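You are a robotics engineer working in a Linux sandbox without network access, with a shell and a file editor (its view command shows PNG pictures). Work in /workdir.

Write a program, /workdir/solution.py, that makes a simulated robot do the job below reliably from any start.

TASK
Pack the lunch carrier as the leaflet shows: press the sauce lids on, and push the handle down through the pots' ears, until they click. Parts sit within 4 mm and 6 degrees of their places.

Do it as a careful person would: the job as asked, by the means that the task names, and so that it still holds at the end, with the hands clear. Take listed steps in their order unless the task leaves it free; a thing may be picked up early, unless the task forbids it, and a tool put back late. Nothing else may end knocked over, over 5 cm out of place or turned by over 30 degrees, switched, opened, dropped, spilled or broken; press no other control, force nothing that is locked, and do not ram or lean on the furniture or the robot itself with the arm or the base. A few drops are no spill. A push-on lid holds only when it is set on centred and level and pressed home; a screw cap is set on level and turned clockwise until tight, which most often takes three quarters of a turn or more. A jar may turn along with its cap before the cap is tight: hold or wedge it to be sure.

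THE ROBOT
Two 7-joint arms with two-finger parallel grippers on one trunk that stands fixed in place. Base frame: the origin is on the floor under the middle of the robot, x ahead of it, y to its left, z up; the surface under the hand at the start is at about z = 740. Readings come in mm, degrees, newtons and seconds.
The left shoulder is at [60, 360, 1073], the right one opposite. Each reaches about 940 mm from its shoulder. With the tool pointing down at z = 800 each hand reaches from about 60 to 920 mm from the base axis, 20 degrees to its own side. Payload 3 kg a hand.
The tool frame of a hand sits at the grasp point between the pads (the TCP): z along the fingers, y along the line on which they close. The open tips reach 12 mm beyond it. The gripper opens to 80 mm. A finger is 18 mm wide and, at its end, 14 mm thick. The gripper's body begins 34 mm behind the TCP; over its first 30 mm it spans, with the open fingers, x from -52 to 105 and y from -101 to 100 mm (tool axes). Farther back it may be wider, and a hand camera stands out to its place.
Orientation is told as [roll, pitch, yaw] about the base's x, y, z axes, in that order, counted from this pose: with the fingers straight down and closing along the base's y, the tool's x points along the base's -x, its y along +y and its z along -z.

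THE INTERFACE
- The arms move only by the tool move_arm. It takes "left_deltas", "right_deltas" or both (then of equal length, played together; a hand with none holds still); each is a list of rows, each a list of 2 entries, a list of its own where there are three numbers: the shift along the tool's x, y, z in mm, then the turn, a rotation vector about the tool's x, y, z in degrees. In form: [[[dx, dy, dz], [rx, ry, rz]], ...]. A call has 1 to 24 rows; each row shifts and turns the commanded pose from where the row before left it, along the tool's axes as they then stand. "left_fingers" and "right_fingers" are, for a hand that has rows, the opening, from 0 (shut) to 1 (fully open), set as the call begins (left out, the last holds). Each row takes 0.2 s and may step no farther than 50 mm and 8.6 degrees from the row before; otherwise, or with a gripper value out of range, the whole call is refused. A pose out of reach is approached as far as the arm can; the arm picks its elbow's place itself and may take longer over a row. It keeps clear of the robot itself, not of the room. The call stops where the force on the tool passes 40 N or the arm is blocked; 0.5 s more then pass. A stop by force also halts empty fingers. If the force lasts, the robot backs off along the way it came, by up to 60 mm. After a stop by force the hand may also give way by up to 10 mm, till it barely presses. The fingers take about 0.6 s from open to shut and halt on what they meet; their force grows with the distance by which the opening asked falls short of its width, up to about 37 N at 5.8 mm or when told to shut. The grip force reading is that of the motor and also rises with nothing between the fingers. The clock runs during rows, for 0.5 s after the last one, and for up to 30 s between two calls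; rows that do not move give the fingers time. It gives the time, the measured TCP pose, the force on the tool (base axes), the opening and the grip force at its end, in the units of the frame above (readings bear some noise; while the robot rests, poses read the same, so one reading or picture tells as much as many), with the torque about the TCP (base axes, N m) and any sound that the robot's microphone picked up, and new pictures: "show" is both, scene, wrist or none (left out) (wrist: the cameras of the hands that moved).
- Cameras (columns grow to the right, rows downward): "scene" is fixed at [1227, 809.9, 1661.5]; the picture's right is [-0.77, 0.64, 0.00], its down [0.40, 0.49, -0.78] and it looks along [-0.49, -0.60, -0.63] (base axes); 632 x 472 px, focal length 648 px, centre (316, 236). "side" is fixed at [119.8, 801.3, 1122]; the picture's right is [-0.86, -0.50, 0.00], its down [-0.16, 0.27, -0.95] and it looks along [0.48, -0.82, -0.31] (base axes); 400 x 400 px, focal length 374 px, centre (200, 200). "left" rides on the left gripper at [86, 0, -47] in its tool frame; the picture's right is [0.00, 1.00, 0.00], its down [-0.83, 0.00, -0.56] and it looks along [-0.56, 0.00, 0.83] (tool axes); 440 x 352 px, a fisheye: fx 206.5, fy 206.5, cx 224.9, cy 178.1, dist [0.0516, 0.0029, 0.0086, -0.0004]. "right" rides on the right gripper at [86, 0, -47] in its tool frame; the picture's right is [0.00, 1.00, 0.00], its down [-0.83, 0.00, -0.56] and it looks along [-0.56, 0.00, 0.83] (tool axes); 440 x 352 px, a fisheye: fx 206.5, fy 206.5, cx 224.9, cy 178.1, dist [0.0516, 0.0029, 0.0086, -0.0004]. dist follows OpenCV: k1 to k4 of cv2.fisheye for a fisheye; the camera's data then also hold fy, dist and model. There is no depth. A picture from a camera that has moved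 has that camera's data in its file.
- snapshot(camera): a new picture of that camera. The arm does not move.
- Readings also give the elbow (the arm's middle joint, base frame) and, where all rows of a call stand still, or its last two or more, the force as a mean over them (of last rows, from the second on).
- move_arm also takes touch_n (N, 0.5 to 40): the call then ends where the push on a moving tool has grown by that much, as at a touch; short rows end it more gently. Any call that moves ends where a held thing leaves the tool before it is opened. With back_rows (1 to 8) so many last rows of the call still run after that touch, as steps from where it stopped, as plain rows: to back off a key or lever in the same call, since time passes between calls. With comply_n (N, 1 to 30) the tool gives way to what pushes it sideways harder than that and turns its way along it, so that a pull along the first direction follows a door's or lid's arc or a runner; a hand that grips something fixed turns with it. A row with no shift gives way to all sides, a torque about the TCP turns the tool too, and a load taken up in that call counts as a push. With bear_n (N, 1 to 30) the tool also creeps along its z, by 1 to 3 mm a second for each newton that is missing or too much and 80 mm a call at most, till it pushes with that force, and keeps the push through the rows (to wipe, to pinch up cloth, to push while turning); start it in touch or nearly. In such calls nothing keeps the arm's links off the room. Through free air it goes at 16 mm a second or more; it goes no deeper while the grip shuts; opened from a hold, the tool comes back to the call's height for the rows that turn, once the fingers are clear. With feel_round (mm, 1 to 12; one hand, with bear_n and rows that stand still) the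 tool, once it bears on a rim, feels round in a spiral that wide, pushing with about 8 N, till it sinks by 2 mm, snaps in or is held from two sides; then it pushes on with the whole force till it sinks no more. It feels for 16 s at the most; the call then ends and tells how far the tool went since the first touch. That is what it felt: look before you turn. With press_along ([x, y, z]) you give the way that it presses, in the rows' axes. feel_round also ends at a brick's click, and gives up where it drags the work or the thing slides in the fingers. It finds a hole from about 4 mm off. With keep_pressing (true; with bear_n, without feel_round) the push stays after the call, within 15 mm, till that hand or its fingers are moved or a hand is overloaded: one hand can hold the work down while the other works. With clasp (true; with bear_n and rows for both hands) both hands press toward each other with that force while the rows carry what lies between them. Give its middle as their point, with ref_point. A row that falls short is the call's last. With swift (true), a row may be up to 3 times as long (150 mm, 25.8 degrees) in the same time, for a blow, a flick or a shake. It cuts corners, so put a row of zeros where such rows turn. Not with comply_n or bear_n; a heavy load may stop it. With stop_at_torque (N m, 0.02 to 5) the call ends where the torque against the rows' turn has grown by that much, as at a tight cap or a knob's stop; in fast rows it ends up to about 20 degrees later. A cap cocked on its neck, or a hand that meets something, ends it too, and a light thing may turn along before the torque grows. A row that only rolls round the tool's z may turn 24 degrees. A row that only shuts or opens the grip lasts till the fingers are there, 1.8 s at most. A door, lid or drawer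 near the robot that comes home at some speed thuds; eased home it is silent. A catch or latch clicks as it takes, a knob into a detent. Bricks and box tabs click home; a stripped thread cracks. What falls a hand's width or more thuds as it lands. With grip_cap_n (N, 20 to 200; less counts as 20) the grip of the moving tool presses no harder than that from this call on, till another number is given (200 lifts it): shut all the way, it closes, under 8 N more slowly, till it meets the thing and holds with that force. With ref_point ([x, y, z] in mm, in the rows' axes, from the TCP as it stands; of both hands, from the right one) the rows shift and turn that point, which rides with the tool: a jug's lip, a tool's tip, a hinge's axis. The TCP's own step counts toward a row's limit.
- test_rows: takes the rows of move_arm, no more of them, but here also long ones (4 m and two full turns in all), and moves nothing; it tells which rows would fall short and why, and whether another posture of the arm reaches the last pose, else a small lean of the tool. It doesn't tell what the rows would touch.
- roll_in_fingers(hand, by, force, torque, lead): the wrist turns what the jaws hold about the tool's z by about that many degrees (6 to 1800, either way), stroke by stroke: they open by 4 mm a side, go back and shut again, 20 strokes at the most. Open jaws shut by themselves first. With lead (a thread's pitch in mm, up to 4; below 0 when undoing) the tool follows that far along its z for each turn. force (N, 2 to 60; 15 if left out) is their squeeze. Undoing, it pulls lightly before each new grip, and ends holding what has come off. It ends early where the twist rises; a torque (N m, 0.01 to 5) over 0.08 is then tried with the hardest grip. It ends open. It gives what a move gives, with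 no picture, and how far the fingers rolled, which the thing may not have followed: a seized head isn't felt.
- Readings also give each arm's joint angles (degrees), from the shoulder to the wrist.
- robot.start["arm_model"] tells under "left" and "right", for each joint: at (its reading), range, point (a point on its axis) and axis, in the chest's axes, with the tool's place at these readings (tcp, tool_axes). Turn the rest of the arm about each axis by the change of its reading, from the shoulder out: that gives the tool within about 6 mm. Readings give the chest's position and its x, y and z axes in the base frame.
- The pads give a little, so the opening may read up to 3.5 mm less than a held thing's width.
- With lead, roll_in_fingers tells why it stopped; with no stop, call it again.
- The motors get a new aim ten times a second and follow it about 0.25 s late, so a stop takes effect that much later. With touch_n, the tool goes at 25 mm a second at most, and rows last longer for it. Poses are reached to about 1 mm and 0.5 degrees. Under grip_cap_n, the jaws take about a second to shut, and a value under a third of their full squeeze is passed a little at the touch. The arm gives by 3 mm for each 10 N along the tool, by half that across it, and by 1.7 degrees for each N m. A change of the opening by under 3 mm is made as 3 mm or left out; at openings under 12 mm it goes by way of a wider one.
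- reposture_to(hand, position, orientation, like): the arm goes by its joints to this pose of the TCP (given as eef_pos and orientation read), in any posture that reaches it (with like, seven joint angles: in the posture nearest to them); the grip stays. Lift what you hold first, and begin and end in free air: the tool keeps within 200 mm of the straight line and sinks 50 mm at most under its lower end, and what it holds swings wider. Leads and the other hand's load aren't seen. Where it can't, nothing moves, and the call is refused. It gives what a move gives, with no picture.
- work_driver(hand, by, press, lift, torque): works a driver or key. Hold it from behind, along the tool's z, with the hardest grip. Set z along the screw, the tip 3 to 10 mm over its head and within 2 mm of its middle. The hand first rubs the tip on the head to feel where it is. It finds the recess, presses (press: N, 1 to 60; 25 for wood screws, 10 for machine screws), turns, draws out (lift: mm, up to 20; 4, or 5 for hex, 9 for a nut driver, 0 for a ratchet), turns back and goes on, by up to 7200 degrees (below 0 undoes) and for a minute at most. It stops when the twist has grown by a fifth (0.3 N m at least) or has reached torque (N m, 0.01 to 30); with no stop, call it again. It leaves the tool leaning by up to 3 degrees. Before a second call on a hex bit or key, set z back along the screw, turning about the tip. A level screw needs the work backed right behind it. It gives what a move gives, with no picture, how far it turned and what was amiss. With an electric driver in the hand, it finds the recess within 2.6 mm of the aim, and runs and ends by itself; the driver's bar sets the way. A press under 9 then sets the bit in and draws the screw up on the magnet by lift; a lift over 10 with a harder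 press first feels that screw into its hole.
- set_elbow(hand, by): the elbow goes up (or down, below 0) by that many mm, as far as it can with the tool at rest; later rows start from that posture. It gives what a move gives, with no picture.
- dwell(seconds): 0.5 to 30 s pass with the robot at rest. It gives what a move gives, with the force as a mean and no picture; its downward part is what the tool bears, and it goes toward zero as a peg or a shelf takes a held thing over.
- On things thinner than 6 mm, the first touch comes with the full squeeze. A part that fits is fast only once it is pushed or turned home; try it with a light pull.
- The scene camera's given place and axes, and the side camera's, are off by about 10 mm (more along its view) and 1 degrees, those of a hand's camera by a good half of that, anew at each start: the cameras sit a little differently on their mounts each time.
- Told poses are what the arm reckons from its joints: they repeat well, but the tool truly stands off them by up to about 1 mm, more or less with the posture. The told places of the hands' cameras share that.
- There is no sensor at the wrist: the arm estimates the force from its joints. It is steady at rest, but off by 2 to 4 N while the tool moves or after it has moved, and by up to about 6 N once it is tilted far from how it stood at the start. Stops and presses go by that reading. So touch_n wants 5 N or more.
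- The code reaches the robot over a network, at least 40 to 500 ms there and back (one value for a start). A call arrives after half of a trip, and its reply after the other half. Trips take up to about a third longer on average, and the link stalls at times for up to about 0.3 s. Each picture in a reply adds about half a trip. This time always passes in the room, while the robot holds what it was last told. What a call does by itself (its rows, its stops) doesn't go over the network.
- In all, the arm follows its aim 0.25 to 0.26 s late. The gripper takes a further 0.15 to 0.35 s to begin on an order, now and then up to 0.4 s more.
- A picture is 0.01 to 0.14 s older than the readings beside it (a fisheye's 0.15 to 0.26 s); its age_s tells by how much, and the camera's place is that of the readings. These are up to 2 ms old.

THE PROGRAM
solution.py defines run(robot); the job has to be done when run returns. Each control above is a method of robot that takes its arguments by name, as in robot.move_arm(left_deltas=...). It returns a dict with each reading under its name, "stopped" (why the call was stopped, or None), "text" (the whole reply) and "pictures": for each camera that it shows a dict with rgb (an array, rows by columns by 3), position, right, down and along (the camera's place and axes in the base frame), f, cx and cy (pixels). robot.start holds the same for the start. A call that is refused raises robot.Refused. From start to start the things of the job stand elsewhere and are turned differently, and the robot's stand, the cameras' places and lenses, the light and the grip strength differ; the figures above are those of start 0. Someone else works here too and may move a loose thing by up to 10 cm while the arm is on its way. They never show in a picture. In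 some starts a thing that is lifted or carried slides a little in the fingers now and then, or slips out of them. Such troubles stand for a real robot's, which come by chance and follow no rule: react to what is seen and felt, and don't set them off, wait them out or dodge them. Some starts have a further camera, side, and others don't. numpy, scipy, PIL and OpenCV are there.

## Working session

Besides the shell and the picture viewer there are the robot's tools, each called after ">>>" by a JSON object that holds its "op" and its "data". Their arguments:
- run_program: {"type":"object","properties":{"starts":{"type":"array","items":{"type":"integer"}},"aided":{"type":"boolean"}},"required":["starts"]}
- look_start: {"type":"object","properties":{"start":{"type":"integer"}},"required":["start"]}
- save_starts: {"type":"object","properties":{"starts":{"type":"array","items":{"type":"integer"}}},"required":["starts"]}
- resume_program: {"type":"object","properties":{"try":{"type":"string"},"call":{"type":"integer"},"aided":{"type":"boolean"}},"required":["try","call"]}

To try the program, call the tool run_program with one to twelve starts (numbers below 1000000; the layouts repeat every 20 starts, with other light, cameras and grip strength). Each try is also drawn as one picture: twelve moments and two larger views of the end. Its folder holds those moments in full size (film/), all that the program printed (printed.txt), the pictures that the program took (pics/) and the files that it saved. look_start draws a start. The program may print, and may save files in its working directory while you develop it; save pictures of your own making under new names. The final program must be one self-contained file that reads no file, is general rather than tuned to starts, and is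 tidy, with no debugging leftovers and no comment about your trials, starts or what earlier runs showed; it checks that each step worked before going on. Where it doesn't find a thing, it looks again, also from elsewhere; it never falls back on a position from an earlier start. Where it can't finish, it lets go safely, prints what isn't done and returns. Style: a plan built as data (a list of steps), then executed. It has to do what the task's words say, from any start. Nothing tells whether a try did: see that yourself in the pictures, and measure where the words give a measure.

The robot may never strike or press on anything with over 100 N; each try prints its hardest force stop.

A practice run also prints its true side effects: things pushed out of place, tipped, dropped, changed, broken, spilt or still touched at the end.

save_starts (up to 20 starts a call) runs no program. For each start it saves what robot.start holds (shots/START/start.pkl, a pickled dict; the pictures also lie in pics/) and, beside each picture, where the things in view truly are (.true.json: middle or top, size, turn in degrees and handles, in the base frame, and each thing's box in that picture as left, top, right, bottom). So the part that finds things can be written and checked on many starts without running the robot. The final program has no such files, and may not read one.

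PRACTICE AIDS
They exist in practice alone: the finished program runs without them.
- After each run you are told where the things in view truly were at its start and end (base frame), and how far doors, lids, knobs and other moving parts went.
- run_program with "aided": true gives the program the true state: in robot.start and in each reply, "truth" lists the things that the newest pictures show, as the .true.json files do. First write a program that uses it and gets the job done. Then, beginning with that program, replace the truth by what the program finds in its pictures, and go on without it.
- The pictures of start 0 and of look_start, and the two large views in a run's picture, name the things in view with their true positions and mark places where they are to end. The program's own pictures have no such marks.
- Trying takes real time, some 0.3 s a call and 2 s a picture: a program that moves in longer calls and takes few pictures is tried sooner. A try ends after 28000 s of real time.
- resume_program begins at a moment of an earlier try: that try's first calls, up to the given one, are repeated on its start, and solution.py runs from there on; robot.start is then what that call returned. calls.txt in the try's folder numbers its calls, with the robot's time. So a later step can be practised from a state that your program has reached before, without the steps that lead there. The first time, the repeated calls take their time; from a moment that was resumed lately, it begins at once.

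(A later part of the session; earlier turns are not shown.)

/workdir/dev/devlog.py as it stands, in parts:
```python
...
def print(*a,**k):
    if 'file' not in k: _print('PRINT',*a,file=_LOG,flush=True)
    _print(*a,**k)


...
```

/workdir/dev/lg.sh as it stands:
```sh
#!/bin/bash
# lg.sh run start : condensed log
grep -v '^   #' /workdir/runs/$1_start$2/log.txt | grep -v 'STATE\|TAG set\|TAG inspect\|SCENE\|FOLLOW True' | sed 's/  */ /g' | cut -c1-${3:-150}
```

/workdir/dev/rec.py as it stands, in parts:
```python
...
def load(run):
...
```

```bash
cd /workdir/dev; awk '/TAG take left cost 16 sauce cup\[607/{f=1} f{print; n++} n>22{exit}' /workdir/runs/017_start202/log.txt | sed 's/  */ /g' | cut -c1-190; for s in 200 204 205 207 209 212 213 215 216 217 218; do echo == $s; ./lg.sh 017 $s 130 | grep "HOLD sauce cup\|PRINT"; done
```

```text
TAG take left cost 16 sauce cup[607.4 146.9 748.1]y0.0t0.0 pick [606.3 142.6 778.1]rpy[ -0. 5. -105.] put [656.7 -41.1 872.6]rpy[-0. 5. -3.]
 #579 l t1131 n18 {'fingers': 0.7} [606.1, 142.1, 908.3] [-0.1, 5.0, -104.8] F [0.3, 0.3, 3.4] g 55.8 0.0
 #580 l t1132 n1 {'show': 'wrist'} [606.1, 142.0, 908.1] [-0.1, 5.1, -104.9] F [0.2, 0.2, 3.2] g 55.8 0.1
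 #581 l t1134 n6 [605.1, 138.7, 818.5] [-0.1, 5.1, -104.9] F [-1.8, 0.4, 2.7] g 55.8 0.0
 #582 l t1135 n1 {'show': 'wrist'} [605.1, 138.6, 818.5] [-0.1, 5.1, -104.9] F [-1.8, 0.5, 2.5] g 55.8 0.0
 #583 l t1136 n1 [606.2, 141.0, 797.9] [-0.1, 5.1, -104.9] F [-0.8, -0.9, 2.3] g 55.8 0.1
 #584 l t1138 n8 {'touch_n': 7} [606.9, 142.5, 778.0] [-0.1, 5.1, -104.9] F [-0.2, 0.9, 1.0] g 55.8 0.1
 #585 l t1140 n5 {'grip_cap_n': 20.0, 'fingers': 0.0} [606.9, 142.2, 778.0] [-0.1, 5.1, -104.9] F [-0.4, 1.7, 1.1] g 44.2 19.2
 #586 l t1142 n6 [606.4, 142.4, 802.9] [-0.1, 5.1, -104.9] F [1.2, 0.1, 1.0] g 44.2 19.1
TOOK True sauce cup[607.5 146.8 747.7]y-105.0t0.0 | true-est [-0.5 -0.8 25.3] tilt 0
TAG set sauce cup
 #587 l t1148 n24 [706.5, -40.8, 937.7] [-0.2, 4.9, -2.9] F [-0.3, 2.0, 5.2] g 43.5 17.0
 #588 l t1148 n1 [706.4, -41.0, 933.5] [-0.3, 4.9, -2.4] F [-0.3, 1.3, 6.0] g 43.5 17.6
 #589 l t1149 n1 {'show': 'wrist'} [706.5, -40.9, 933.6] [-0.2, 4.9, -2.4] F [-0.2, 1.4, 6.0] g 43.5 17.3
HOLD sauce cup slide 0.0 agree 0.84 used False | true-est [-0.3 -0.2 -0.3] tilt 0
FOLLOW True green pot[681.6 -42.3 838.2]y-2.5t0.1 moved [-0.5 -0.1] 0.0 agree 0.49 | true-est [-1.6 -0.7 0.1] tilt 0 yaw -0.5
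 #590 l t1151 n4 [655.7, -40.6, 918.6] [-0.4, 5.4, -2.4] F [0.1, 0.8, 0.2] g 43.5 16.6
 #591 l t1152 n2 [656.1, -41.3, 893.2] [-0.5, 5.4, -2.4] F [-1.5, -0.1, 2.1] g 43.5 16.6
 #592 l t1154 n9 {'touch_n': 7} [655.6, -41.4, 873.2] [-0.1, 5.2, -2.7] F [-1.2, 0.3, 4.7] g 43.5 17.0
LOWER short 0.6 end [651.6 -41. 842.7]y-2.6t0.1 is [651.3 -41.2 842.9]y-2.8t0.1
 #593 l t1156 n5 {'fingers': 0.62} [655.6, -41.2, 871.8] [-0.1, 5.2, -2.7] F [-0.8, 0.0, 2.9] g 49.5 0.1
 #594 l t1158 n6 [659.9, -41.2, 915.6] [0.1, 5.6, -2.7] F [0.4, 0.7, 2.4] g 49.5 0.1
TAG inspect sauce cup
== 200
HOLD sauce cup slide 0.0 agree 0.88 used False | true-est [-0.5 0.3 -0.1] tilt 0
HOLD sauce cup slide 0.0 agree 0.36 used False | true-est [-0.6 -0.9 0.3] tilt 0
PRINT a lid pressed onto each sauce cup: the left hand did not arrive: out of reach
PRINT The lunch carrier is packed.
== 204
PRINT a potato into each quarter of the blue pot: the fingers met something on their way to the potato
HOLD sauce cup slide 0.0 agree 0.59 used False | true-est [1.1 0. 0.3] tilt 0
HOLD sauce cup slide 0.0 agree 0.87 used False | true-est [ 0.4 -1. -0.3] tilt 0
PRINT The lunch carrier is packed.
== 205
PRINT the yellow pot onto the blue one: the fingers missed the yellow pot
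HOLD sauce cup slide 0.0 agree 0.66 used False | true-est [-0.4 -0.5 0.6] tilt 0
HOLD sauce cup slide 0.0 agree 0.53 used False | true-est [-0.3 1.1 0.1] tilt 0
PRINT a lid pressed onto each sauce cup: the left hand did not arrive: out of reach
PRINT the handle pushed down through the ears: the handle did not click
PRINT The lunch carrier is packed.
== 207
HOLD sauce cup slide 0.0 agree 0.93 used False | true-est [ 0.4 -1.5 -0.4] tilt 0
HOLD sauce cup slide 0.0 agree 0.61 used False | true-est [-0.5 -1.5 0. ] tilt 1
PRINT a lid pressed onto each sauce cup: the sauce lid does not go down to its place
PRINT the handle pushed down through the ears: the right hand did not arrive: out of reach
PRINT The lunch carrier is packed.
== 209
PRINT a potato into each quarter of the blue pot: the fingers met something on their way to the potato
PRINT a corn slice into each quarter of the yellow pot: no hand can get at a corn slice
HOLD sauce cup slide 0.0 agree 0.79 used False | true-est [ 0.3 -0.5 0.8] tilt 0
HOLD sauce cup slide 0.0 agree 0.89 used False | true-est [-0.2 -0.5 0.5] tilt 0
PRINT The lunch carrier is packed.
== 212
HOLD sauce cup slide 0.0 agree 0.88 used False | true-est [0.1 1.1 1.4] tilt 0
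HOLD sauce cup slide 0.0 agree 0.66 used False | true-est [0.3 2.4 0.5] tilt 0
PRINT a lid pressed onto each sauce cup: the left hand did not arrive: out of reach
PRINT The lunch carrier is packed.
== 213
HOLD sauce cup slide 0.0 agree 0.59 used False | true-est [-0.1 -0.4 0.6] tilt 0
HOLD sauce cup slide 0.0 agree 0.54 used False | true-est [0.9 1.2 1.5] tilt 1
PRINT the handle pushed down through the ears: the handle did not click
PRINT the handle pushed down through the ears: the handle did not click
PRINT The lunch carrier is packed.
== 215
HOLD sauce cup slide 0.0 agree 0.78 used False | true-est [ 0.1 -1.2 0.5] tilt 0
HOLD sauce cup slide 0.0 agree 0.59 used False | true-est [-0.3 -0.3 1.2] tilt 1
PRINT a lid pressed onto each sauce cup: the left hand did not arrive: out of reach
PRINT a lid pressed onto each sauce cup: the left hand did not arrive: out of reach
PRINT the red lid onto the green pot: the left hand did not arrive: stopped in row 6 (left hand): the held thing left the tool; th
PRINT the handle pushed down through the ears: the handle is not where it was seen
PRINT the handle pushed down through the ears: the handle is not where it was seen
PRINT the handle pushed down through the ears: the handle is not where it was seen
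PRINT the handle pushed down through the ears: the handle is not where it was seen
PRINT the handle pushed down through the ears: the handle is not where it was seen
PRINT the handle pushed down through the ears: the handle is not where it was seen
PRINT The lunch carrier is packed.
== 216
PRINT a potato into each quarter of the blue pot: the right hand did not arrive: stopped in row 6 (right hand): the held thing lef
PRINT the yellow pot onto the blue one: the yellow pot can't be made out from near
HOLD sauce cup slide 0.0 agree 0.88 used False | true-est [ 0.5 1.3 -0.5] tilt 0
HOLD sauce cup slide 0.0 agree 0.39 used False | true-est [-0.1 1.9 0.4] tilt 1
PRINT a lid pressed onto each sauce cup: the sauce lid does not go down to its place
PRINT a lid pressed onto each sauce cup: the sauce lid does not go down to its place
PRINT a lid pressed onto each sauce cup: the sauce lid does not go down to its place
PRINT The lunch carrier is packed.
== 217
HOLD sauce cup slide 0.0 agree 0.83 used False | true-est [0.9 0.3 0.3] tilt 0
HOLD sauce cup slide 0.0 agree 0.84 used False | true-est [-0.1 0.4 -0.1] tilt 0
PRINT The lunch carrier is packed.
== 218
PRINT a potato into each quarter of the blue pot: the fingers missed the potato
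HOLD sauce cup slide 0.0 agree 0.82 used False | true-est [-0.1 -0.2 0.2] tilt 2
HOLD sauce cup slide 0.0 agree 0.73 used False | true-est [-0.3 0.6 0.1] tilt 0
PRINT The lunch carrier is packed.
```

```bash
cd /workdir/dev; for s in 200 204 205 207 209 212 213 215 216 217 218; do echo == $s; ./lg.sh 017 $s 140 | awk '/TAG take .* sauce lid/{f=1} /TAG take .* red lid/{f=0} f' | grep -v "TAG press\|TOOK\|FOLLOW" | sed 's/TAG take \([a-z]*\).*put/take \1 put/; s/ end \[.* is / is /; s/ used [A-Za-z]*//; s/sauce lid //; s/a lid pressed onto each sauce cup//' | cut -c1-100; done
```

```text
== 200
take left put [638. -83.6 880. ]rpy[ -0. 0. -91.]
HOLD slide 0.0 agree 0.59 | true-est [-0.3 0.4 1.2] tilt 1
LOWER short 2.3 is [638.1 -84.2 869.5]y-90.5t0.5
CHECK err [ 0.5 -0.1 -0. ]y0.0t0.0 agree 0.86 | true-est [1.1 1.1 0.3] tilt 0
PRESS True z 886.7
PRINT : the left hand did not arrive: out of reach
TAG survey sauce lid
CHECK err [ 0.5 -0.6 -3.2]y0.0t0.5 agree 0.95 | true-est [0.6 0. 1.4] tilt 0
PRESS True z 886.7
take left put [637.9 -22.4 880.1]rpy[ -0. 0. 
HOLD slide 0.0 agree 0.49 | true-est [-0.2 0.4 2.1] tilt 1
LOWER short 1.6 is [639.1 -23.3 868.9]y-90.4t0.5
CHECK err [ 0.5 -0.1 -0. ]y0.0t0.0 agree 0.88 | true-est [1.1 0.5 0.2] tilt 0
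PRESS True z 886.8
== 204
take right put [ 638.8 -121.8 880.5]rpy[ 0. -0. 8
HOLD slide 0.0 agree 0.43 | true-est [1.1 0.8 0.4] tilt 0
LOWER short -0.8 is [ 638.7 -122.1 866.8]y89.5t0.1
CHECK err [ 0.9 -0.2 0. ]y-0.0t0.0 agree 0.74 | true-est [ 1.2 -0.5 -0.2] tilt 0
PRESS True z 886.7
take right put [ 639.1 -182. 880.5]rpy[ 0. -0. 91.]
HOLD slide 0.0 agree 0.29 | true-est [0.8 0.1 0.8] tilt 2
LOWER short -1.2 is [ 639.9 -181.6 866.4]y90.8t0.4
CHECK err [ 0.3 -0.3 0. ]y-0.0t0.0 agree 0.86 | true-est [ 1.7 0.4 -0.2] tilt 0
PRESS True z 886.7
== 205
take left put [ 644.2 -120.5 880.4]rpy[ -0. -0. -
HOLD slide 0.0 agree 0.40 | true-est [-0.8 0.4 0.8] tilt 0
LOWER short 2.5 is [ 644.8 -121.4 870.1]y-89.5t0.2
CHECK err [0.5 0.5 0. ]y0.0t0.0 agree 0.91 | true-est [-1. 0.6 -0.1] tilt 0
PRESS True z 886.7
PRINT : the left hand did not arrive: out of reach
TAG survey sauce lid
CHECK err [ 0. 0.2 -3.9]y-0.0t2.3 agree 0.95 | true-est [-0.7 0.9 1.8] tilt 0
TAG nudge right cost 45 sauce lid[ 643.6 -120.7 863.7]y0.5t2.3 pick [ 643.8 -121.2 876.5]rpy[ 0. -2.
NUDGED
CHECK err [-0. -0.4 0. ]y0.0t0.0 agree 0.68 | true-est [ 0.3 0.4 -2.1] tilt 0
PRESS True z 886.6
take right put [ 643.6 -179.5 880.4]rpy[ 0. 0. 91
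HOLD slide 0.0 agree 0.36 | true-est [0.1 1.4 0.8] tilt 0
LOWER short 3.0 is [ 644.2 -179.7 870.6]y90.5t0.1
CHECK err [-0.8 0.1 0. ]y0.0t0.0 agree 0.80 | true-est [ 0.2 0.1 -0.1] tilt 0
PRESS True z 886.8
== 207
take left put [633.9 -79.1 880. ]rpy[ -0. 0. -91.]
HOLD slide 0.0 agree 0.48 | true-est [ 0.2 -1.8 0.1] tilt 0
LOWER short 3.5 is [633.5 -79.6 870.7]y-90.6t0.0
HOLD slide 0.0 agree 0.47 | true-est [-0.1 -2.2 1.1] tilt 1
LOWER short 3.3 is [634.4 -79. 870.5]y-90.5t0.1
HOLD slide 0.0 agree 0.46 | true-est [-0.2 -1.7 0.7] tilt 1
LOWER short 3.4 is [634.5 -79.4 870.6]y-90.5t0.1
PRINT : the does not go down to its place
TAG aside [477. 234. 748.]y-60.0t0.0
LOWER short -0.3 is [476.5 234.1 747.7]y-60.1t0.3
TAG survey sauce lid
take left put [634.3 -79.4 880. ]rpy[ -0. 0. -91.]
HOLD slide -5.0 agree 0.55 | true-est [ 0.1 -0.5 1.4] tilt 1
LOWER short 2.7 is [634.3 -79.9 869.9]y-90.8t0.2
CHECK err [-0.3 -0.3 -0. ]y-0.0t0.0 agree 0.89 | true-est [ 0.8 -1. 0.3] tilt 0
PRESS True z 886.3
take left put [634.3 -18.7 880. ]rpy[ -0. 0. -90.
HOLD slide 0.0 agree 0.33 | true-est [ 0.1 -2. 0.1] tilt 0
LOWER short 2.3 is [634.7 -18.3 869.5]y-90.3t0.1
CHECK err [0.1 0.4 0. ]y-0.0t0.0 agree 0.89 | true-est [ 1.9 -1.3 0.3] tilt 0
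PRESS True z 886.3
== 209
take left put [579.7 -60.1 880.3]rpy[ 0. 0. -1
HOLD slide 0.0 agree 0.50 | true-est [ 0.4 -0.7 3.4] tilt 5
LOWER short 2.0 is [580.2 -61.2 869.5]y-169.6t0.1
CHECK err [-0.6 0. -0. ]y-0.0t0.0 agree 0.83 | true-est [-0.9 0.9 0. ] tilt 0
PRESS True z 886.7
take left put [639.3 -50.9 880.4]rpy[ 0. 0. -169.
HOLD slide 0.0 agree 0.86 | true-est [ 0.4 -0.3 0.9] tilt 0
LOWER short 2.9 is [639.9 -51.5 870.5]y-169.6t0.1
CHECK err [-1.6 0.8 0. ]y-0.0t0.0 agree 0.83 | true-est [-2.2 0.1 -0.1] tilt 0
PRESS True z 886.6
== 212
take left put [646. -78.3 880.2]rpy[ -0. 0. -90.]
HOLD slide 0.0 agree 0.67 | true-est [-0.2 0.5 0.3] tilt 0
LOWER short 2.8 is [646. -79.1 870.3]y-89.5t0.3
CHECK err [0.3 2.5 0. ]y-0.0t0.0 agree 0.96 | true-est [-1.2 0.5 2.1] tilt 8
PRESS True z 886.6
PRINT : the left hand did not arrive: out of reach
TAG survey sauce lid
CHECK err [ 0.3 -2.2 -3.7]y0.0t1.4 agree 0.97 | true-est [-1.7 -0.4 1.8] tilt 0
TAG nudge right cost 52 sauce lid[644.6 -78.7 863.7]y-0.0t1.4 pick [644.7 -78.4 876.5]rpy[ 0. 1. 90.
NUDGED
CHECK err [0. 0.5 0. ]y-0.0t0.0 agree 0.65 | true-est [-0.7 -1. -1.9] tilt 0
PRESS True z 886.7
take right put [645.9 -18.4 880.3]rpy[ 0. -0. 
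HOLD slide 0.0 agree 0.48 | true-est [ 0.2 -0.1 1.7] tilt 2
LOWER short 2.0 is [647.5 -18.8 869.4]y90.9t0.4
CHECK err [-1.7 3. 0. ]y-0.0t0.0 agree 0.84 | true-est [-0.4 -0.7 2.1] tilt 8
TAG nudge right cost 55 sauce lid[648.4 -17.3 867.4]y92.5t0.1 pick [648.5 -17.3 880.2]rpy[ 0. 0. 78.
NUDGED
CHECK err [-0.2 -1.5 -0. ]y-0.0t0.0 agree 0.67 | true-est [-1.3 -0.8 0. ] tilt 0
PRESS True z 886.9
== 213
take right put [ 645.7 -180.3 880.3]rpy[ 0. 0. 94.]
HOLD slide 0.0 agree 0.45 | true-est [-0. 1.1 0.8] tilt 0
LOWER short -0.9 is [ 644.9 -179.4 866.6]y94.2t0.1
CHECK err [-0.9 1.8 0. ]y0.0t0.0 agree 0.82 | true-est [-0. -0.3 -0. ] tilt 0
PRESS True z 886.7
take left put [ 644.3 -119.7 880.3]rpy[ -0. -0. 
HOLD slide 0.0 agree 0.55 | true-est [0.4 2. 1.5] tilt 2
LOWER short 3.0 is [ 645.9 -121.3 870.5]y-89.9t0.1
CHECK err [ 1. -1.9 0. ]y0.0t0.0 agree 0.95 | true-est [-1.4 1. 2. ] tilt 6
PRESS True z 886.9
== 215
take left put [639.4 -79.5 880.1]rpy[ -0. 0. 
HOLD slide -2.5 agree 0.41 | true-est [0.2 1.2 3.2] tilt 0
LOWER short 0.3 is [638.8 -79.3 867.6]y-88.1t0.1
CHECK err [-1.9 -1.4 -0. ]y0.0t0.0 agree 0.96 | true-est [ 0.8 -0.5 2.2] tilt 7
PRESS False z 890.1
PRINT : the left hand did not arrive: out of reach
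TAG survey sauce lid
CHECK err [-1.8 -1.2 0.1]y-0.3t6.4 agree 0.95 | true-est [ 1.2 -1.7 2.1] tilt 7
PRESS True z 887.0
PRINT : the left hand did not arrive: out of reach
TAG survey sauce lid
CHECK err [-0. -0.3 -2.7]y0.1t3.4 agree 0.93 | true-est [ 1.1 -1.6 0.9] tilt 0
PRESS True z 886.8
take right put [638.9 -21.8 880.2]rpy[ 0. -0. 9
HOLD slide 0.0 agree 0.74 | true-est [ 0. -1. 0.8] tilt 0
LOWER short 2.8 is [639.3 -22.9 870.1]y90.8t0.2
CHECK err [ 1.3 -2.4 -0. ]y0.0t0.0 agree 0.87 | true-est [ 1.9 -0.4 2.1] tilt 6
PRESS True z 886.2
== 216
take left put [646.2 -82.1 880.3]rpy[ -0. -0. -90
HOLD slide 0.0 agree 0.33 | true-est [0.2 1. 0.9] tilt 0
LOWER short 2.8 is [646.7 -82.6 870.3]y-90.4t0.6
CHECK err [0.4 2.1 0. ]y-0.0t0.0 agree 0.91 | true-est [-1.3 1.1 2. ] tilt 6
PRESS True z 886.9
take left put [648.4 -21.2 880.3]rpy[ -0. -0. -91.
HOLD slide 3.7 agree 0.42 | true-est [-0.4 -1.3 -1.6] tilt 4
LOWER short 6.2 is [647.6 -22. 873.7]y-90.6t0.3
HOLD slide 0.0 agree 0.31 | true-est [-0.2 -0.8 -1.9] tilt 3
LOWER short 6.5 is [648.4 -21.8 874. ]y-90.6t0.2
HOLD slide 0.0 agree 0.29 | true-est [-0.5 0. -1.7] tilt 3
LOWER short 5.8 is [648.5 -21.7 873.3]y-91.0t0.4
PRINT : the does not go down to its place
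TAG aside [430.6 -69.8 743.6]y-180.0t11.9
LOWER short 3.3 is [431. -69.6 746.9]y-179.6t12.2
TAG survey sauce lid
take right put [647.9 -21. 880.3]rpy[ 0. 0. 90.
HOLD slide 2.0 agree 0.37 | true-est [-0.5 0.7 0.1] tilt 3
LOWER short 4.1 is [648. -20.6 871.6]y89.8t0.2
HOLD slide 0.0 agree 0.35 | true-est [-0.9 1.5 -0. ] tilt 3
LOWER short 3.7 is [648.1 -20.5 871.2]y89.5t0.4
HOLD slide 0.0 agree 0.34 | true-est [-0.3 1.2 1.1] tilt 2
LOWER short 3.3 is [648.7 -20.9 870.8]y90.0t0.4
PRINT : the does not go down to its place
TAG aside [483. -69. 748.]y30.0t0.0
LOWER short 0.1 is [483.4 -68.4 748.1]y29.8t0.2
TAG survey sauce lid
take right put [648.2 -21.1 880.3]rpy[ 0. 0. 90.]
HOLD slide 0.0 agree 0.42 | true-est [-0.8 0.2 -0.2] tilt 1
LOWER short 3.2 is [648.3 -20.9 870.7]y89.4t0.3
HOLD slide 0.0 agree 0.45 | true-est [-0.6 0.6 0.3] tilt 1
LOWER short 3.2 is [648.3 -20.9 870.7]y89.7t0.3
HOLD slide 0.0 agree 0.44 | true-est [-0.4 0.9 0.5] tilt 1
LOWER short 3.3 is [649. -19.9 870.8]y89.2t0.3
PRINT : the does not go down to its place
TAG aside [483. -69. 748.]y30.0t0.0
LOWER short -0.5 is [483.6 -69.9 747.5]y29.9t0.2
TAG survey sauce lid
take right put [648.3 -20.8 880.3]rpy[ 0. 0. 90.]
HOLD slide 0.0 agree 0.43 | true-est [-0.2 0.7 0.1] tilt 0
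LOWER short 2.8 is [647.9 -20.4 870.3]y89.8t0.4
CHECK err [-0.4 -2.2 -0. ]y-0.0t0.0 agree 0.81 | true-est [-2. 0.8 0. ] tilt 0
PRESS True z 887.4
== 217
take right put [ 613.6 -201.2 880.1]rpy[ 0. -0. 8.]
HOLD slide 0.0 agree 0.91 | true-est [0.6 0.2 0.7] tilt 0
LOWER short 1.4 is [ 616.3 -200.5 868.7]y8.4t0.3
CHECK err [ 0.7 -0.3 0. ]y0.0t0.0 agree 0.75 | true-est [ 0.6 -0.2 0.2] tilt 0
PRESS True z 886.6
take right put [ 555.3 -211. 880. ]rpy[ 0. -0. 9.
HOLD slide 0.0 agree 0.81 | true-est [1.4 0.7 0.1] tilt 0
LOWER short -0.4 is [ 555.3 -210.2 866.8]y9.3t0.2
CHECK err [ 0.5 0. -0. ]y0.0t0.0 agree 0.81 | true-est [ 0.2 -0.2 0.3] tilt 0
PRESS True z 887.8
== 218
take left put [642. -78.2 880.4]rpy[ -0. -0. -90.
HOLD slide 0.0 agree 0.59 | true-est [ 0. -0.6 0.4] tilt 0
LOWER short 2.8 is [642.1 -78.9 870.5]y-90.2t0.4
CHECK err [0.4 0.5 0. ]y0.0t0.0 agree 0.91 | true-est [-0.8 -0.2 -0.1] tilt 0
PRESS True z 886.6
take left put [642.7 -19.2 880.3]rpy[ -0. -0. -91
HOLD slide 0.0 agree 0.68 | true-est [-0.3 -0.2 0.6] tilt 0
LOWER short -0.6 is [642.6 -19.5 866.9]y-90.8t0.1
CHECK err [0.1 0.5 0. ]y0.0t0.0 agree 0.85 | true-est [-1.2 -0.5 -0. ] tilt 0
PRESS True z 887.8
```

```bash
cd /workdir/dev; for s in 200 204 212; do echo == $s; grep -B3 -A5 "TAG press" /workdir/runs/017_start$s/log.txt | sed 's/  */ /g' | cut -c1-260 | head -22; done
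```

```text
== 200
CHECK sauce lid err [ 0.5 -0.1 -0. ]y0.0t0.0 agree 0.86 | true-est [1.1 1.1 0.3] tilt 0
 #263 l t530 n11 {'fingers': 0.0} [638.0, -84.2, 931.8] [-0.5, 0.0, -90.4] F [0.4, -1.3, -0.8] g 3.9 0.1
 #264 l t532 n6 [637.9, -84.4, 895.2] [-0.5, 0.0, -90.4] F [1.5, -1.6, -1.5] g 0.0 25.3
TAG press
 #265 l t535 n10 {'bear_n': 24} [639.1, -85.3, 886.7] [0.1, -0.2, -90.4] F [-2.2, 3.5, 24.4] g 0.0 26.0 heard: snap
PRESS True z 886.7
 #266 l t537 n7 [637.3, -84.0, 921.0] [-0.4, -0.1, -90.3] F [2.3, -0.8, -4.8] g 0.0 26.0
PRINT a lid pressed onto each sauce cup: the left hand did not arrive: out of reach
 #267 l t539 n5 {'fingers': 0.07} [637.4, -84.1, 921.5] [-0.3, -0.1, -90.3] F [1.8, -1.2, -4.8] g 5.9 0.0
--
CHECK sauce lid err [ 0.5 -0.6 -3.2]y0.0t0.5 agree 0.95 | true-est [0.6 0. 1.4] tilt 0
 #289 l t587 n24 {'fingers': 0.0} [636.3, -84.3, 928.9] [0.6, 0.1, -90.2] F [1.5, -0.2, -2.0] g 0.0 0.1
 #290 l t588 n6 [636.9, -84.3, 892.1] [0.5, 0.1, -90.0] F [2.1, -3.2, -1.1] g 0.0 0.0
TAG press
 #291 l t591 n10 {'bear_n': 24} [638.3, -85.9, 886.7] [1.0, -0.2, -90.0] F [-1.0, 3.5, 22.9] g 0.0 0.4
PRESS True z 886.7
 #292 l t593 n7 [637.2, -84.6, 923.2] [0.6, 0.3, -90.0] F [1.0, -1.9, -3.6] g 0.0 0.0
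STATE 292
TAG take left cost 38 sauce lid[490.9 395.6 742.7]y-0.0t10.2 pick [490.9 397.9 755.3]rpy[ -0. -10. -90.] put [637.9 -22.4 880.1]rpy[ -0. 0. -90.]
--
CHECK sauce lid err [ 0.5 -0.1 -0. ]y0.0t0.0 agree 0.88 | true-est [1.1 0.5 0.2] tilt 0
 #310 l t629 n9 {'fingers': 0.0} [638.0, -23.6, 932.3] [-0.1, 0.0, -90.2] F [-1.1, -1.0, -1.7] g 18.2 0.0
== 204
CHECK sauce lid err [ 0.9 -0.2 0. ]y-0.0t0.0 agree 0.74 | true-est [ 1.2 -0.5 -0.2] tilt 0
 #284 r t534 n6 {'fingers': 0.0} [637.9, -121.7, 931.9] [0.1, -0.2, 90.9] F [-1.4, -1.2, 1.1] g 19.6 0.0
 #285 r t536 n6 [637.5, -121.8, 894.6] [0.1, -0.2, 90.8] F [-0.2, 0.0, -0.6] g 0.0 27.8
TAG press
 #286 r t539 n10 {'bear_n': 24} [639.3, -120.9, 886.7] [-0.4, 0.1, 90.8] F [-3.3, -2.8, 22.9] g 0.0 28.0 heard: snap
PRESS True z 886.7
 #287 r t541 n7 [638.1, -121.9, 924.3] [0.2, 0.0, 90.7] F [-0.5, 1.3, -0.2] g 0.0 28.4
STATE 287
TAG take right cost 42 sauce lid[478.6 273. 748. ]y-0.0t0.0 pick [478.6 273. 760.8]rpy[ 0. 0. 135.] put [ 639.1 -182. 880.5]rpy[ 0. -0. 91.]
--
CHECK sauce lid err [ 0.3 -0.3 0. ]y-0.0t0.0 agree 0.86 | true-est [ 1.7 0.4 -0.2] tilt 0
 #305 r t573 n6 {'fingers': 0.0} [639.6, -180.7, 932.4] [0.0, -0.1, 89.4] F [-0.2, 0.2, 0.0] g 21.1 0.1
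 #306 r t575 n6 [639.2, -180.8, 895.5] [0.0, -0.1, 89.4] F [0.2, 0.5, 1.2] g 0.7 0.2
TAG press
 #307 r t577 n10 {'bear_n': 24} [640.6, -180.6, 886.7] [-0.5, -0.1, 89.4] F [-4.0, -1.6, 23.2] g 0.7 0.0 heard: snap
PRESS True z 886.7
 #308 r t579 n7 [638.9, -181.2, 925.6] [0.2, 0.0, 89.4] F [0.0, -1.1, 1.1] g 0.0 28.0
STATE 308
TAG take left cost 12 red lid[697.1 292.8 745.4]y-0.0t6.5 pick [697.2 295.7 771.3]rpy[ -6. -1. -15.] put [ 639.1 -151.3 909.2]rpy[ -0. 0. -91.]
--
 #346 r t664 n6 [639.9, -148.6, 955.1] [0.1, 0.0, 89.8] F [0.1, -0.5, 1.2] g 39.6 0.1
 #347 r t665 n2 {'touch_n': 7} [640.1, -149.1, 947.3] [0.1, 0.0, 89.8] F [-0.5, -1.3, 1.5] g 39.6 0.1
== 212
CHECK sauce lid err [0.3 2.5 0. ]y-0.0t0.0 agree 0.96 | true-est [-1.2 0.5 2.1] tilt 8
 #262 l t523 n11 {'fingers': 0.0} [648.4, -78.3, 931.6] [-0.1, 0.0, -89.9] F [-0.4, -0.7, -0.5] g 0.0 3.0
 #263 l t525 n6 [647.9, -78.9, 895.2] [0.0, 0.1, -90.0] F [0.7, -0.9, 1.6] g 0.0 2.7
TAG press
 #264 l t528 n10 {'bear_n': 24} [648.6, -80.1, 890.2] [0.1, -0.3, -90.0] F [-2.6, 1.6, 23.9] g 0.0 2.2
 #265 l t533 n23 {'bear_n': 24} [649.6, -80.8, 890.4] [0.2, -0.4, -90.0] F [-2.3, 0.5, 24.3] g 0.0 2.3
 #266 l t538 n23 {'bear_n': 30} [651.2, -81.5, 886.6] [0.8, -0.5, -90.0] F [-0.6, 0.4, 29.4] g 0.0 2.0 heard: snap
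PRESS True z 886.6
 #267 l t540 n7 [648.0, -78.1, 917.2] [0.0, -0.1, -90.0] F [1.3, -1.7, -1.8] g 0.0 2.2
--
CHECK sauce lid err [0. 0.5 0. ]y-0.0t0.0 agree 0.65 | true-est [-0.7 -1. -1.9] tilt 0
 #301 r t610 n6 {'fingers': 0.0} [646.7, -76.3, 932.3] [0.1, 0.0, 91.1] F [-1.2, 2.1, 2.6] g 14.3 0.0
 #302 r t612 n6 [645.9, -76.4, 895.8] [0.0, 0.0, 91.1] F [1.0, 1.3, 2.5] g 0.0 28.0
TAG press
 #303 r t614 n10 {'bear_n': 24} [647.0, -76.3, 886.7] [-0.4, -0.1, 91.1] F [-6.3, -2.5, 25.3] g 0.0 28.9
PRESS True z 886.7
 #304 r t616 n7 [646.5, -77.2, 925.3] [0.3, -0.3, 91.1] F [0.5, 0.0, 1.4] g 0.0 28.4
STATE 304
TAG take right cost 51 sauce lid[440.4 259.5 745.3]y0.0t16.0 pick [436.9 259.5 757.6]rpy[ -0. 16. -180.] put [645.9 -18.4 880.3]rpy[ 0. -0. 91.]
--
CHECK sauce lid err [-0.2 -1.5 -0. ]y-0.0t0.0 agree 0.67 | true-est [-1.3 -0.8 0. ] tilt 0
 #332 r t669 n8 {'fingers': 0.0} [645.6, -17.8, 932.1] [0.0, 0.1, 88.6] F [1.3, 1.3, 1.4] g 9.2 0.0
```

```bash
cd /workdir/dev; for s in 200 204 205 207 209 213; do echo == $s; awk '/THREAD/{f=1} f' /workdir/runs/017_start$s/log.txt | grep -v "show\|FOLLOW\|SCENE\|STATE" | sed 's/  */ /g; s/grip_cap_n/cap/' | grep "bear_n\|THREAD\|PRINT\|cap\|heard\|touch" | cut -c1-170 | head -24; done
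```

```text
== 200
THREAD short -1.2 is [638.9 -52.8 943. ]y89.7t0.2
 #350 r t721 n2 {'touch_n': 7} [639.6, -52.0, 947.3] [0.2, -0.1, 90.2] F [0.7, -1.1, 0.7] g 40.6 0.0
 #351 r t723 n5 {'cap': 200, 'fingers': 0.0} [640.5, -53.0, 947.3] [0.3, -0.1, 89.7] F [0.9, -1.4, 0.8] g 14.0 42.3
 #352 r t726 n10 {'bear_n': 24} [640.9, -52.7, 946.0] [0.1, 0.0, 89.7] F [-1.9, -5.9, 23.5] g 14.0 42.0 heard: snap
PRINT The lunch carrier is packed.
== 204
THREAD short -1.0 is [ 639.1 -149.4 943.8]y90.0t0.2
 #347 r t665 n2 {'touch_n': 7} [640.1, -149.1, 947.3] [0.1, 0.0, 89.8] F [-0.5, -1.3, 1.5] g 39.6 0.1
 #348 r t667 n5 {'cap': 200, 'fingers': 0.0} [640.1, -149.2, 947.3] [0.1, 0.0, 89.8] F [-0.6, -1.3, 1.6] g 14.2 36.1
 #349 r t670 n10 {'bear_n': 24} [640.4, -148.4, 946.2] [-0.1, 0.0, 89.9] F [-5.1, -6.4, 25.3] g 14.2 36.0 heard: snap
PRINT The lunch carrier is packed.
== 205
THREAD short -2.0 is [ 642.6 -148.4 942.8]y89.6t0.3
 #387 r t760 n2 {'touch_n': 7} [642.1, -148.6, 947.7] [0.0, -0.1, 89.8] F [0.1, -1.8, 3.2] g 39.4 0.1
 #388 r t762 n5 {'cap': 200, 'fingers': 0.0} [642.1, -148.6, 947.5] [0.0, -0.1, 89.9] F [-0.1, -1.8, 3.2] g 13.9 38.9
 #389 r t765 n10 {'bear_n': 24} [642.8, -148.6, 947.4] [-0.2, 0.0, 89.9] F [-0.7, -4.2, 23.9] g 13.9 39.0
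 #390 r t770 n23 {'bear_n': 24} [643.3, -148.3, 947.3] [-0.3, -0.1, 89.9] F [-0.9, -3.5, 25.1] g 13.9 39.1
 #391 r t775 n23 {'bear_n': 30} [643.2, -148.0, 947.1] [-0.5, -0.1, 89.9] F [-3.4, -3.3, 30.2] g 13.9 38.9
PRINT the handle pushed down through the ears: the handle did not click
 #410 r t814 n2 {'touch_n': 7} [643.4, -148.2, 947.4] [0.0, 0.1, 93.8] F [-1.6, 0.6, 1.5] g 40.0 0.1
 #411 r t816 n5 {'cap': 200, 'fingers': 0.0} [643.3, -148.3, 947.6] [0.0, 0.1, 93.7] F [-1.7, 0.7, 1.6] g 13.9 38.8
 #412 r t819 n10 {'bear_n': 24} [643.2, -148.0, 947.5] [-0.2, 0.0, 93.6] F [-7.4, -2.8, 24.2] g 13.9 38.5 heard: snap
PRINT The lunch carrier is packed.
== 207
THREAD short 1.2 is [636.6 -50.7 945.4]y90.1t0.2
 #367 r t746 n2 {'touch_n': 7} [638.7, -50.2, 947.1] [0.0, -0.1, 90.5] F [-1.3, 0.3, 0.0] g 40.5 0.1
 #368 r t749 n5 {'cap': 200, 'fingers': 0.0} [638.7, -50.4, 947.1] [0.0, 0.0, 90.5] F [-1.3, 0.4, 0.2] g 14.0 41.3
 #369 r t751 n10 {'bear_n': 24} [639.9, -50.3, 947.0] [0.0, 0.0, 90.4] F [-3.0, -3.8, 23.6] g 14.0 41.5
 #370 r t757 n23 {'bear_n': 24} [639.5, -49.9, 946.9] [-0.2, -0.1, 90.4] F [-2.1, -2.0, 24.4] g 14.0 41.9
 #371 r t762 n23 {'bear_n': 30} [639.4, -49.4, 946.8] [-0.2, -0.1, 90.5] F [-1.7, -2.7, 30.7] g 14.0 42.1
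 #372 r t765 n5 {'fingers': 0.5} [641.6, -49.4, 947.0] [-0.3, -0.1, 90.5] F [-0.4, 0.0, -1.4] g 39.9 0.1 heard: snap
PRINT the handle pushed down through the ears: the right hand did not arrive: out of reach
 #389 l t800 n2 {'touch_n': 7} [640.0, -48.8, 947.2] [-0.1, -0.1, -90.3] F [-0.2, 1.1, -0.8] g 39.8 0.0
 #390 l t802 n5 {'cap': 200, 'fingers': 0.0} [641.0, -48.9, 946.7] [-0.1, -0.1, -90.2] F [2.4, 0.2, -0.6] g 14.0 41.2
 #391 l t804 n10 {'bear_n': 24} [641.4, -49.3, 946.6] [0.2, -0.1, -90.1] F [-2.9, 4.8, 23.6] g 13.9 41.9
PRINT The lunch carrier is packed.
== 209
THREAD short -0.5 is [606.2 -58.8 944.2]y-169.7t0.2
 #379 r t759 n2 {'touch_n': 7} [606.5, -58.0, 947.1] [-0.1, 0.1, 10.3] F [-1.3, -0.6, 2.3] g 39.6 0.1
 #380 r t761 n5 {'cap': 200, 'fingers': 0.0} [606.5, -58.1, 947.2] [-0.1, 0.1, 10.3] F [-1.0, -0.7, 2.4] g 14.1 33.9
 #381 r t763 n10 {'bear_n': 24} [607.0, -58.1, 945.9] [0.0, -0.2, 10.2] F [-5.2, -2.7, 23.7] g 14.1 34.8 heard: snap
PRINT The lunch carrier is packed.
== 213
THREAD short -1.3 is [ 643.5 -148.5 943. ]y90.7t0.3
 #329 r t626 n2 {'touch_n': 7} [643.1, -149.1, 947.7] [-0.2, 0.2, 90.4] F [-1.7, 0.3, 3.1] g 39.6 0.1
 #330 r t628 n5 {'cap': 200, 'fingers': 0.0} [643.1, -149.2, 947.9] [0.1, 0.0, 90.4] F [-0.5, 0.0, 2.2] g 14.2 31.3
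 #331 r t631 n10 {'bear_n': 24} [644.6, -148.8, 947.7] [-0.2, 0.0, 90.3] F [-1.1, -2.7, 23.5] g 14.0 31.0
 #332 r t636 n23 {'bear_n': 24} [644.6, -148.5, 947.5] [-0.3, 0.0, 90.3] F [-1.0, -1.3, 24.0] g 14.0 31.4
 #333 r t641 n23 {'bear_n': 30} [644.7, -148.5, 946.7] [-0.3, -0.2, 90.4] F [-1.2, -1.1, 31.4] g 14.0 30.8
PRINT the handle pushed down through the ears: the handle did not click
 #352 r t679 n2 {'touch_n': 7} [644.4, -147.9, 946.9] [0.0, 0.1, 90.6] F [0.9, -0.2, 0.1] g 40.0 0.1
 #353 r t681 n5 {'cap': 200, 'fingers': 0.0} [644.4, -147.9, 947.0] [0.0, 0.1, 90.6] F [0.8, -0.2, 0.2] g 14.0 30.9
 #354 r t683 n10 {'bear_n': 24} [645.2, -147.7, 947.0] [-0.2, 0.1, 90.5] F [-0.8, -3.1, 23.8] g 14.2 30.9
 #355 r t688 n23 {'bear_n': 24} [645.3, -147.4, 946.7] [-0.2, 0.1, 90.5] F [-1.4, -1.7, 22.4] g 14.2 31.1
 #356 r t694 n23 {'bear_n': 30} [646.3, -147.0, 946.5] [-0.5, 0.0, 90.6] F [-0.9, -1.0, 30.3] g 14.2 30.9
PRINT the handle pushed down through the ears: the handle did not click
 #375 r t731 n2 {'touch_n': 7} [643.9, -147.2, 946.9] [0.2, 0.2, 90.0] F [0.7, 0.5, 1.6] g 40.0 0.0
 #376 r t733 n5 {'cap': 200, 'fingers': 0.0} [643.9, -147.2, 947.0] [-0.1, -0.2, 90.0] F [-0.4, 0.1, 2.4] g 14.2 30.9
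 #377 r t736 n10 {'bear_n': 24} [644.1, -146.9, 946.9] [-0.3, -0.2, 90.1] F [-5.6, -4.4, 24.9] g 14.0 30.9 heard: snap
PRINT The lunch carrier is packed.
```

```bash
cd /workdir/dev; cat rec.py; ls /workdir/runs/017_start213 | grep -v state_; cat > x_h.py <<'E'
import rec,sys,numpy as np
for s in sys.argv[1:]:
    R=rec.load(s); print('==',s)
    last=None; on=False
    for n,name,kw,r in R:
        T={t['name']:t for t in r.get('truth') or []}
        h=[t for k,t in T.items() if 'handle' in k]
        b=[t for k,t in T.items() if 'blue' in k]
        if b: B=b[0]
        if h and h[0]['centre'][2]>850 and h[0]['centre'][2]<870 and r.get('pictures'):
            h=h[0]; line=f"handle {h['centre']} yaw {h['yaw']} tilt {h['tilt']} | "+' '.join(f"{k[:5]} {t['centre'][:2]} y{t['yaw']}" for k,t in T.items() if any(c in k for c in('blue','yellow','green','red')))
            if line!=last: print(n,line)
            last=line
        if r.get('heard') and n>300: print(n,'heard',r['heard'])
E
python3 x_h.py 017_start205 017_start207 017_start213
```

```text
import glob, pickle, re, cv2, numpy as np
def load(run):
    run=glob.glob(f'/workdir/runs/*{run}')[-1] if not run.startswith('/') else run
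    out=[]; f=open(run+'/replies.pkl','rb')
    while True:
        try: out.append(pickle.load(f))
        except EOFError: break
    files={c:sorted(glob.glob(f'{run}/pics/*_{c}.png'),key=lambda p:int(p.split('/')[-1].split('_')[0])) for c in ('left','right','scene','side')}
    tags={}; tag=None
    for l in open(run+'/log.txt'):
        if l.startswith('TAG'): tag=l[4:].strip()
        m=re.match(r'\s+#(\d+)',l)
        if m: tags[int(m.group(1))]=tag
    for n,name,kw,r in out:
        r['tag']=tags.get(n); r['n']=n
        for c,p in (r.get('pictures') or {}).items():
            if files[c] and not (n==0 and not files[c][0].split('/')[-1].startswith('000')):
                p['file']=files[c].pop(0); p['rgb']=cv2.imread(p['file'])[:,:,::-1].copy()
    return out
calls.txt
film
film.png
log.txt
pics
printed.txt
replies.pkl
solution.py
== 017_start205
347 heard snap
412 heard snap
== 017_start207
308 heard snap
329 heard snap
372 heard snap
== 017_start213
377 heard snap
```

```bash
cd /workdir/dev; grep -A4 "^ *#37[12] " /workdir/runs/017_start207/log.txt | sed 's/  */ /g' | cut -c1-250 | head; python3 - <<'E'
import rec
R=rec.load('017_start207')
for n,name,kw,r in R:
    if n in (371,372): print(n,[l for l in r['text'].split('\n') if not l.startswith(('left_','chest'))])
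E
```

```text
 #371 r t762 n23 {'bear_n': 30} [639.4, -49.4, 946.8] [-0.2, -0.1, 90.5] F [-1.7, -2.7, 30.7] g 14.0 42.1
PRESS False z 946.8
 #372 r t765 n5 {'fingers': 0.5} [641.6, -49.4, 947.0] [-0.3, -0.1, 90.5] F [-0.4, 0.0, -1.4] g 39.9 0.1 heard: snap
 #373 r t767 n7 [638.2, -50.6, 990.9] [0.3, 0.1, 90.5] F [1.8, 1.5, -1.7] g 39.9 0.1
PRINT the handle pushed down through the ears: the right hand did not arrive: out of reach
TAG survey handle
 #374 r t771 n16 {'fingers': 1.0} [620.3, -139.9, 1010.1] [0.0, 15.0, 0.2] F [0.5, -0.5, -3.6] g 79.9 0.1
371 ['t: 761.9', 'right_eef_pos: [639.4, -49.4, 946.8]', 'right_orientation: [-0.2, -0.1, 90.5]', 'right_force: [-1.7, -2.7, 30.7]', 'right_mean force: [-1.86, -2.43, 30.18]', 'right_torque: [-0.3, 0.14, -0.06]', 'right_finger_gap: 14.0', 'right_grasp_force: 42.1', 'right_joint angles: [-28.8, 61.9, 78.1, 96.6, -62.8, 76.2, -29.0]', 'right_elbow: [349.8, -428.2, 1206.7]', "right joints allow a turn about the tool's z of: [170.0, -180.0]"]
372 ['t: 765.0', 'right_eef_pos: [641.6, -49.4, 947.0]', 'right_orientation: [-0.3, -0.1, 90.5]', 'right_force: [-0.4, 0.0, -1.4]', 'right_mean force: [-0.12, 0.07, -1.21]', 'right_torque: [-0.15, -0.01, 0.03]', 'right_finger_gap: 39.9', 'right_grasp_force: 0.1', 'right_joint angles: [-28.7, 61.7, 77.8, 96.4, -62.5, 76.0, -29.2]', 'right_elbow: [350.0, -427.0, 1207.8]', "right joints allow a turn about the tool's z of: [170.0, -180.0]", 'heard: snap']
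```

```bash
cd /workdir/dev; cat > x_h.py <<'E'
import rec,sys,numpy as np
for s in sys.argv[1:]:
    R=rec.load(s); print('==',s)
    last=None; on=False
    for n,name,kw,r in R:
        T={t['name']:t for t in r.get('truth') or []}
        if 'handle' in (r.get('tag') or '') or on:
            on=True
            if r.get('pictures'):
                line=' '.join(f"{k[:9]} {t['centre']} y{t['yaw']} t{t['tilt']}" for k,t in T.items() if any(c in k for c in('blue','yellow','green','red','handle')))
                if line!=last and line: print(n,line)
                last=line
            if r.get('heard'): print(n,'heard',r['heard'])
E
python3 x_h.py 017_start205 017_start207 017_start213 | cut -c1-230
```

```text
== 017_start205
370 blue carr [641.0, -150.0, 773.0] y-90.0 t0 yellow ca [642.0, -150.0, 818.0] y-90.0 t0 green car [643.0, -149.0, 863.0] y-90.0 t0 red carri [643.0, -149.0, 898.0] y34.0 t0
395 blue carr [641.0, -149.0, 773.0] y-90.0 t0 yellow ca [642.0, -149.0, 818.0] y-90.0 t0 green car [644.0, -149.0, 863.0] y-90.0 t0 red carri [644.0, -149.0, 898.0] y34.0 t0
412 heard snap
== 017_start207
350 blue carr [640.0, -50.0, 773.0] y-90.0 t0 yellow ca [638.0, -50.0, 818.0] y-90.0 t0 green car [637.0, -50.0, 863.0] y-90.0 t0 red carri [637.0, -51.0, 898.0] y168.0 t0
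372 heard snap
375 blue carr [642.0, -49.0, 773.0] y-90.0 t0 yellow ca [640.0, -49.0, 818.0] y-90.0 t0 green car [639.0, -50.0, 863.0] y-90.0 t0 red carri [639.0, -51.0, 898.0] y169.0 t0
== 017_start213
312 blue carr [641.0, -150.0, 773.0] y-90.0 t0 yellow ca [642.0, -150.0, 818.0] y-90.0 t0 green car [644.0, -150.0, 863.0] y-90.0 t0 red carri [646.0, -150.0, 898.0] y-28.0 t0
337 blue carr [641.0, -150.0, 773.0] y-90.0 t0 yellow ca [643.0, -149.0, 818.0] y-90.0 t0 green car [644.0, -149.0, 863.0] y-90.0 t0 red carri [646.0, -149.0, 898.0] y-28.0 t0
360 blue carr [641.0, -149.0, 773.0] y-90.0 t0 yellow ca [643.0, -149.0, 818.0] y-89.0 t0 green car [645.0, -149.0, 863.0] y-90.0 t0 red carri [646.0, -148.0, 898.0] y-28.0 t0
377 heard snap
```

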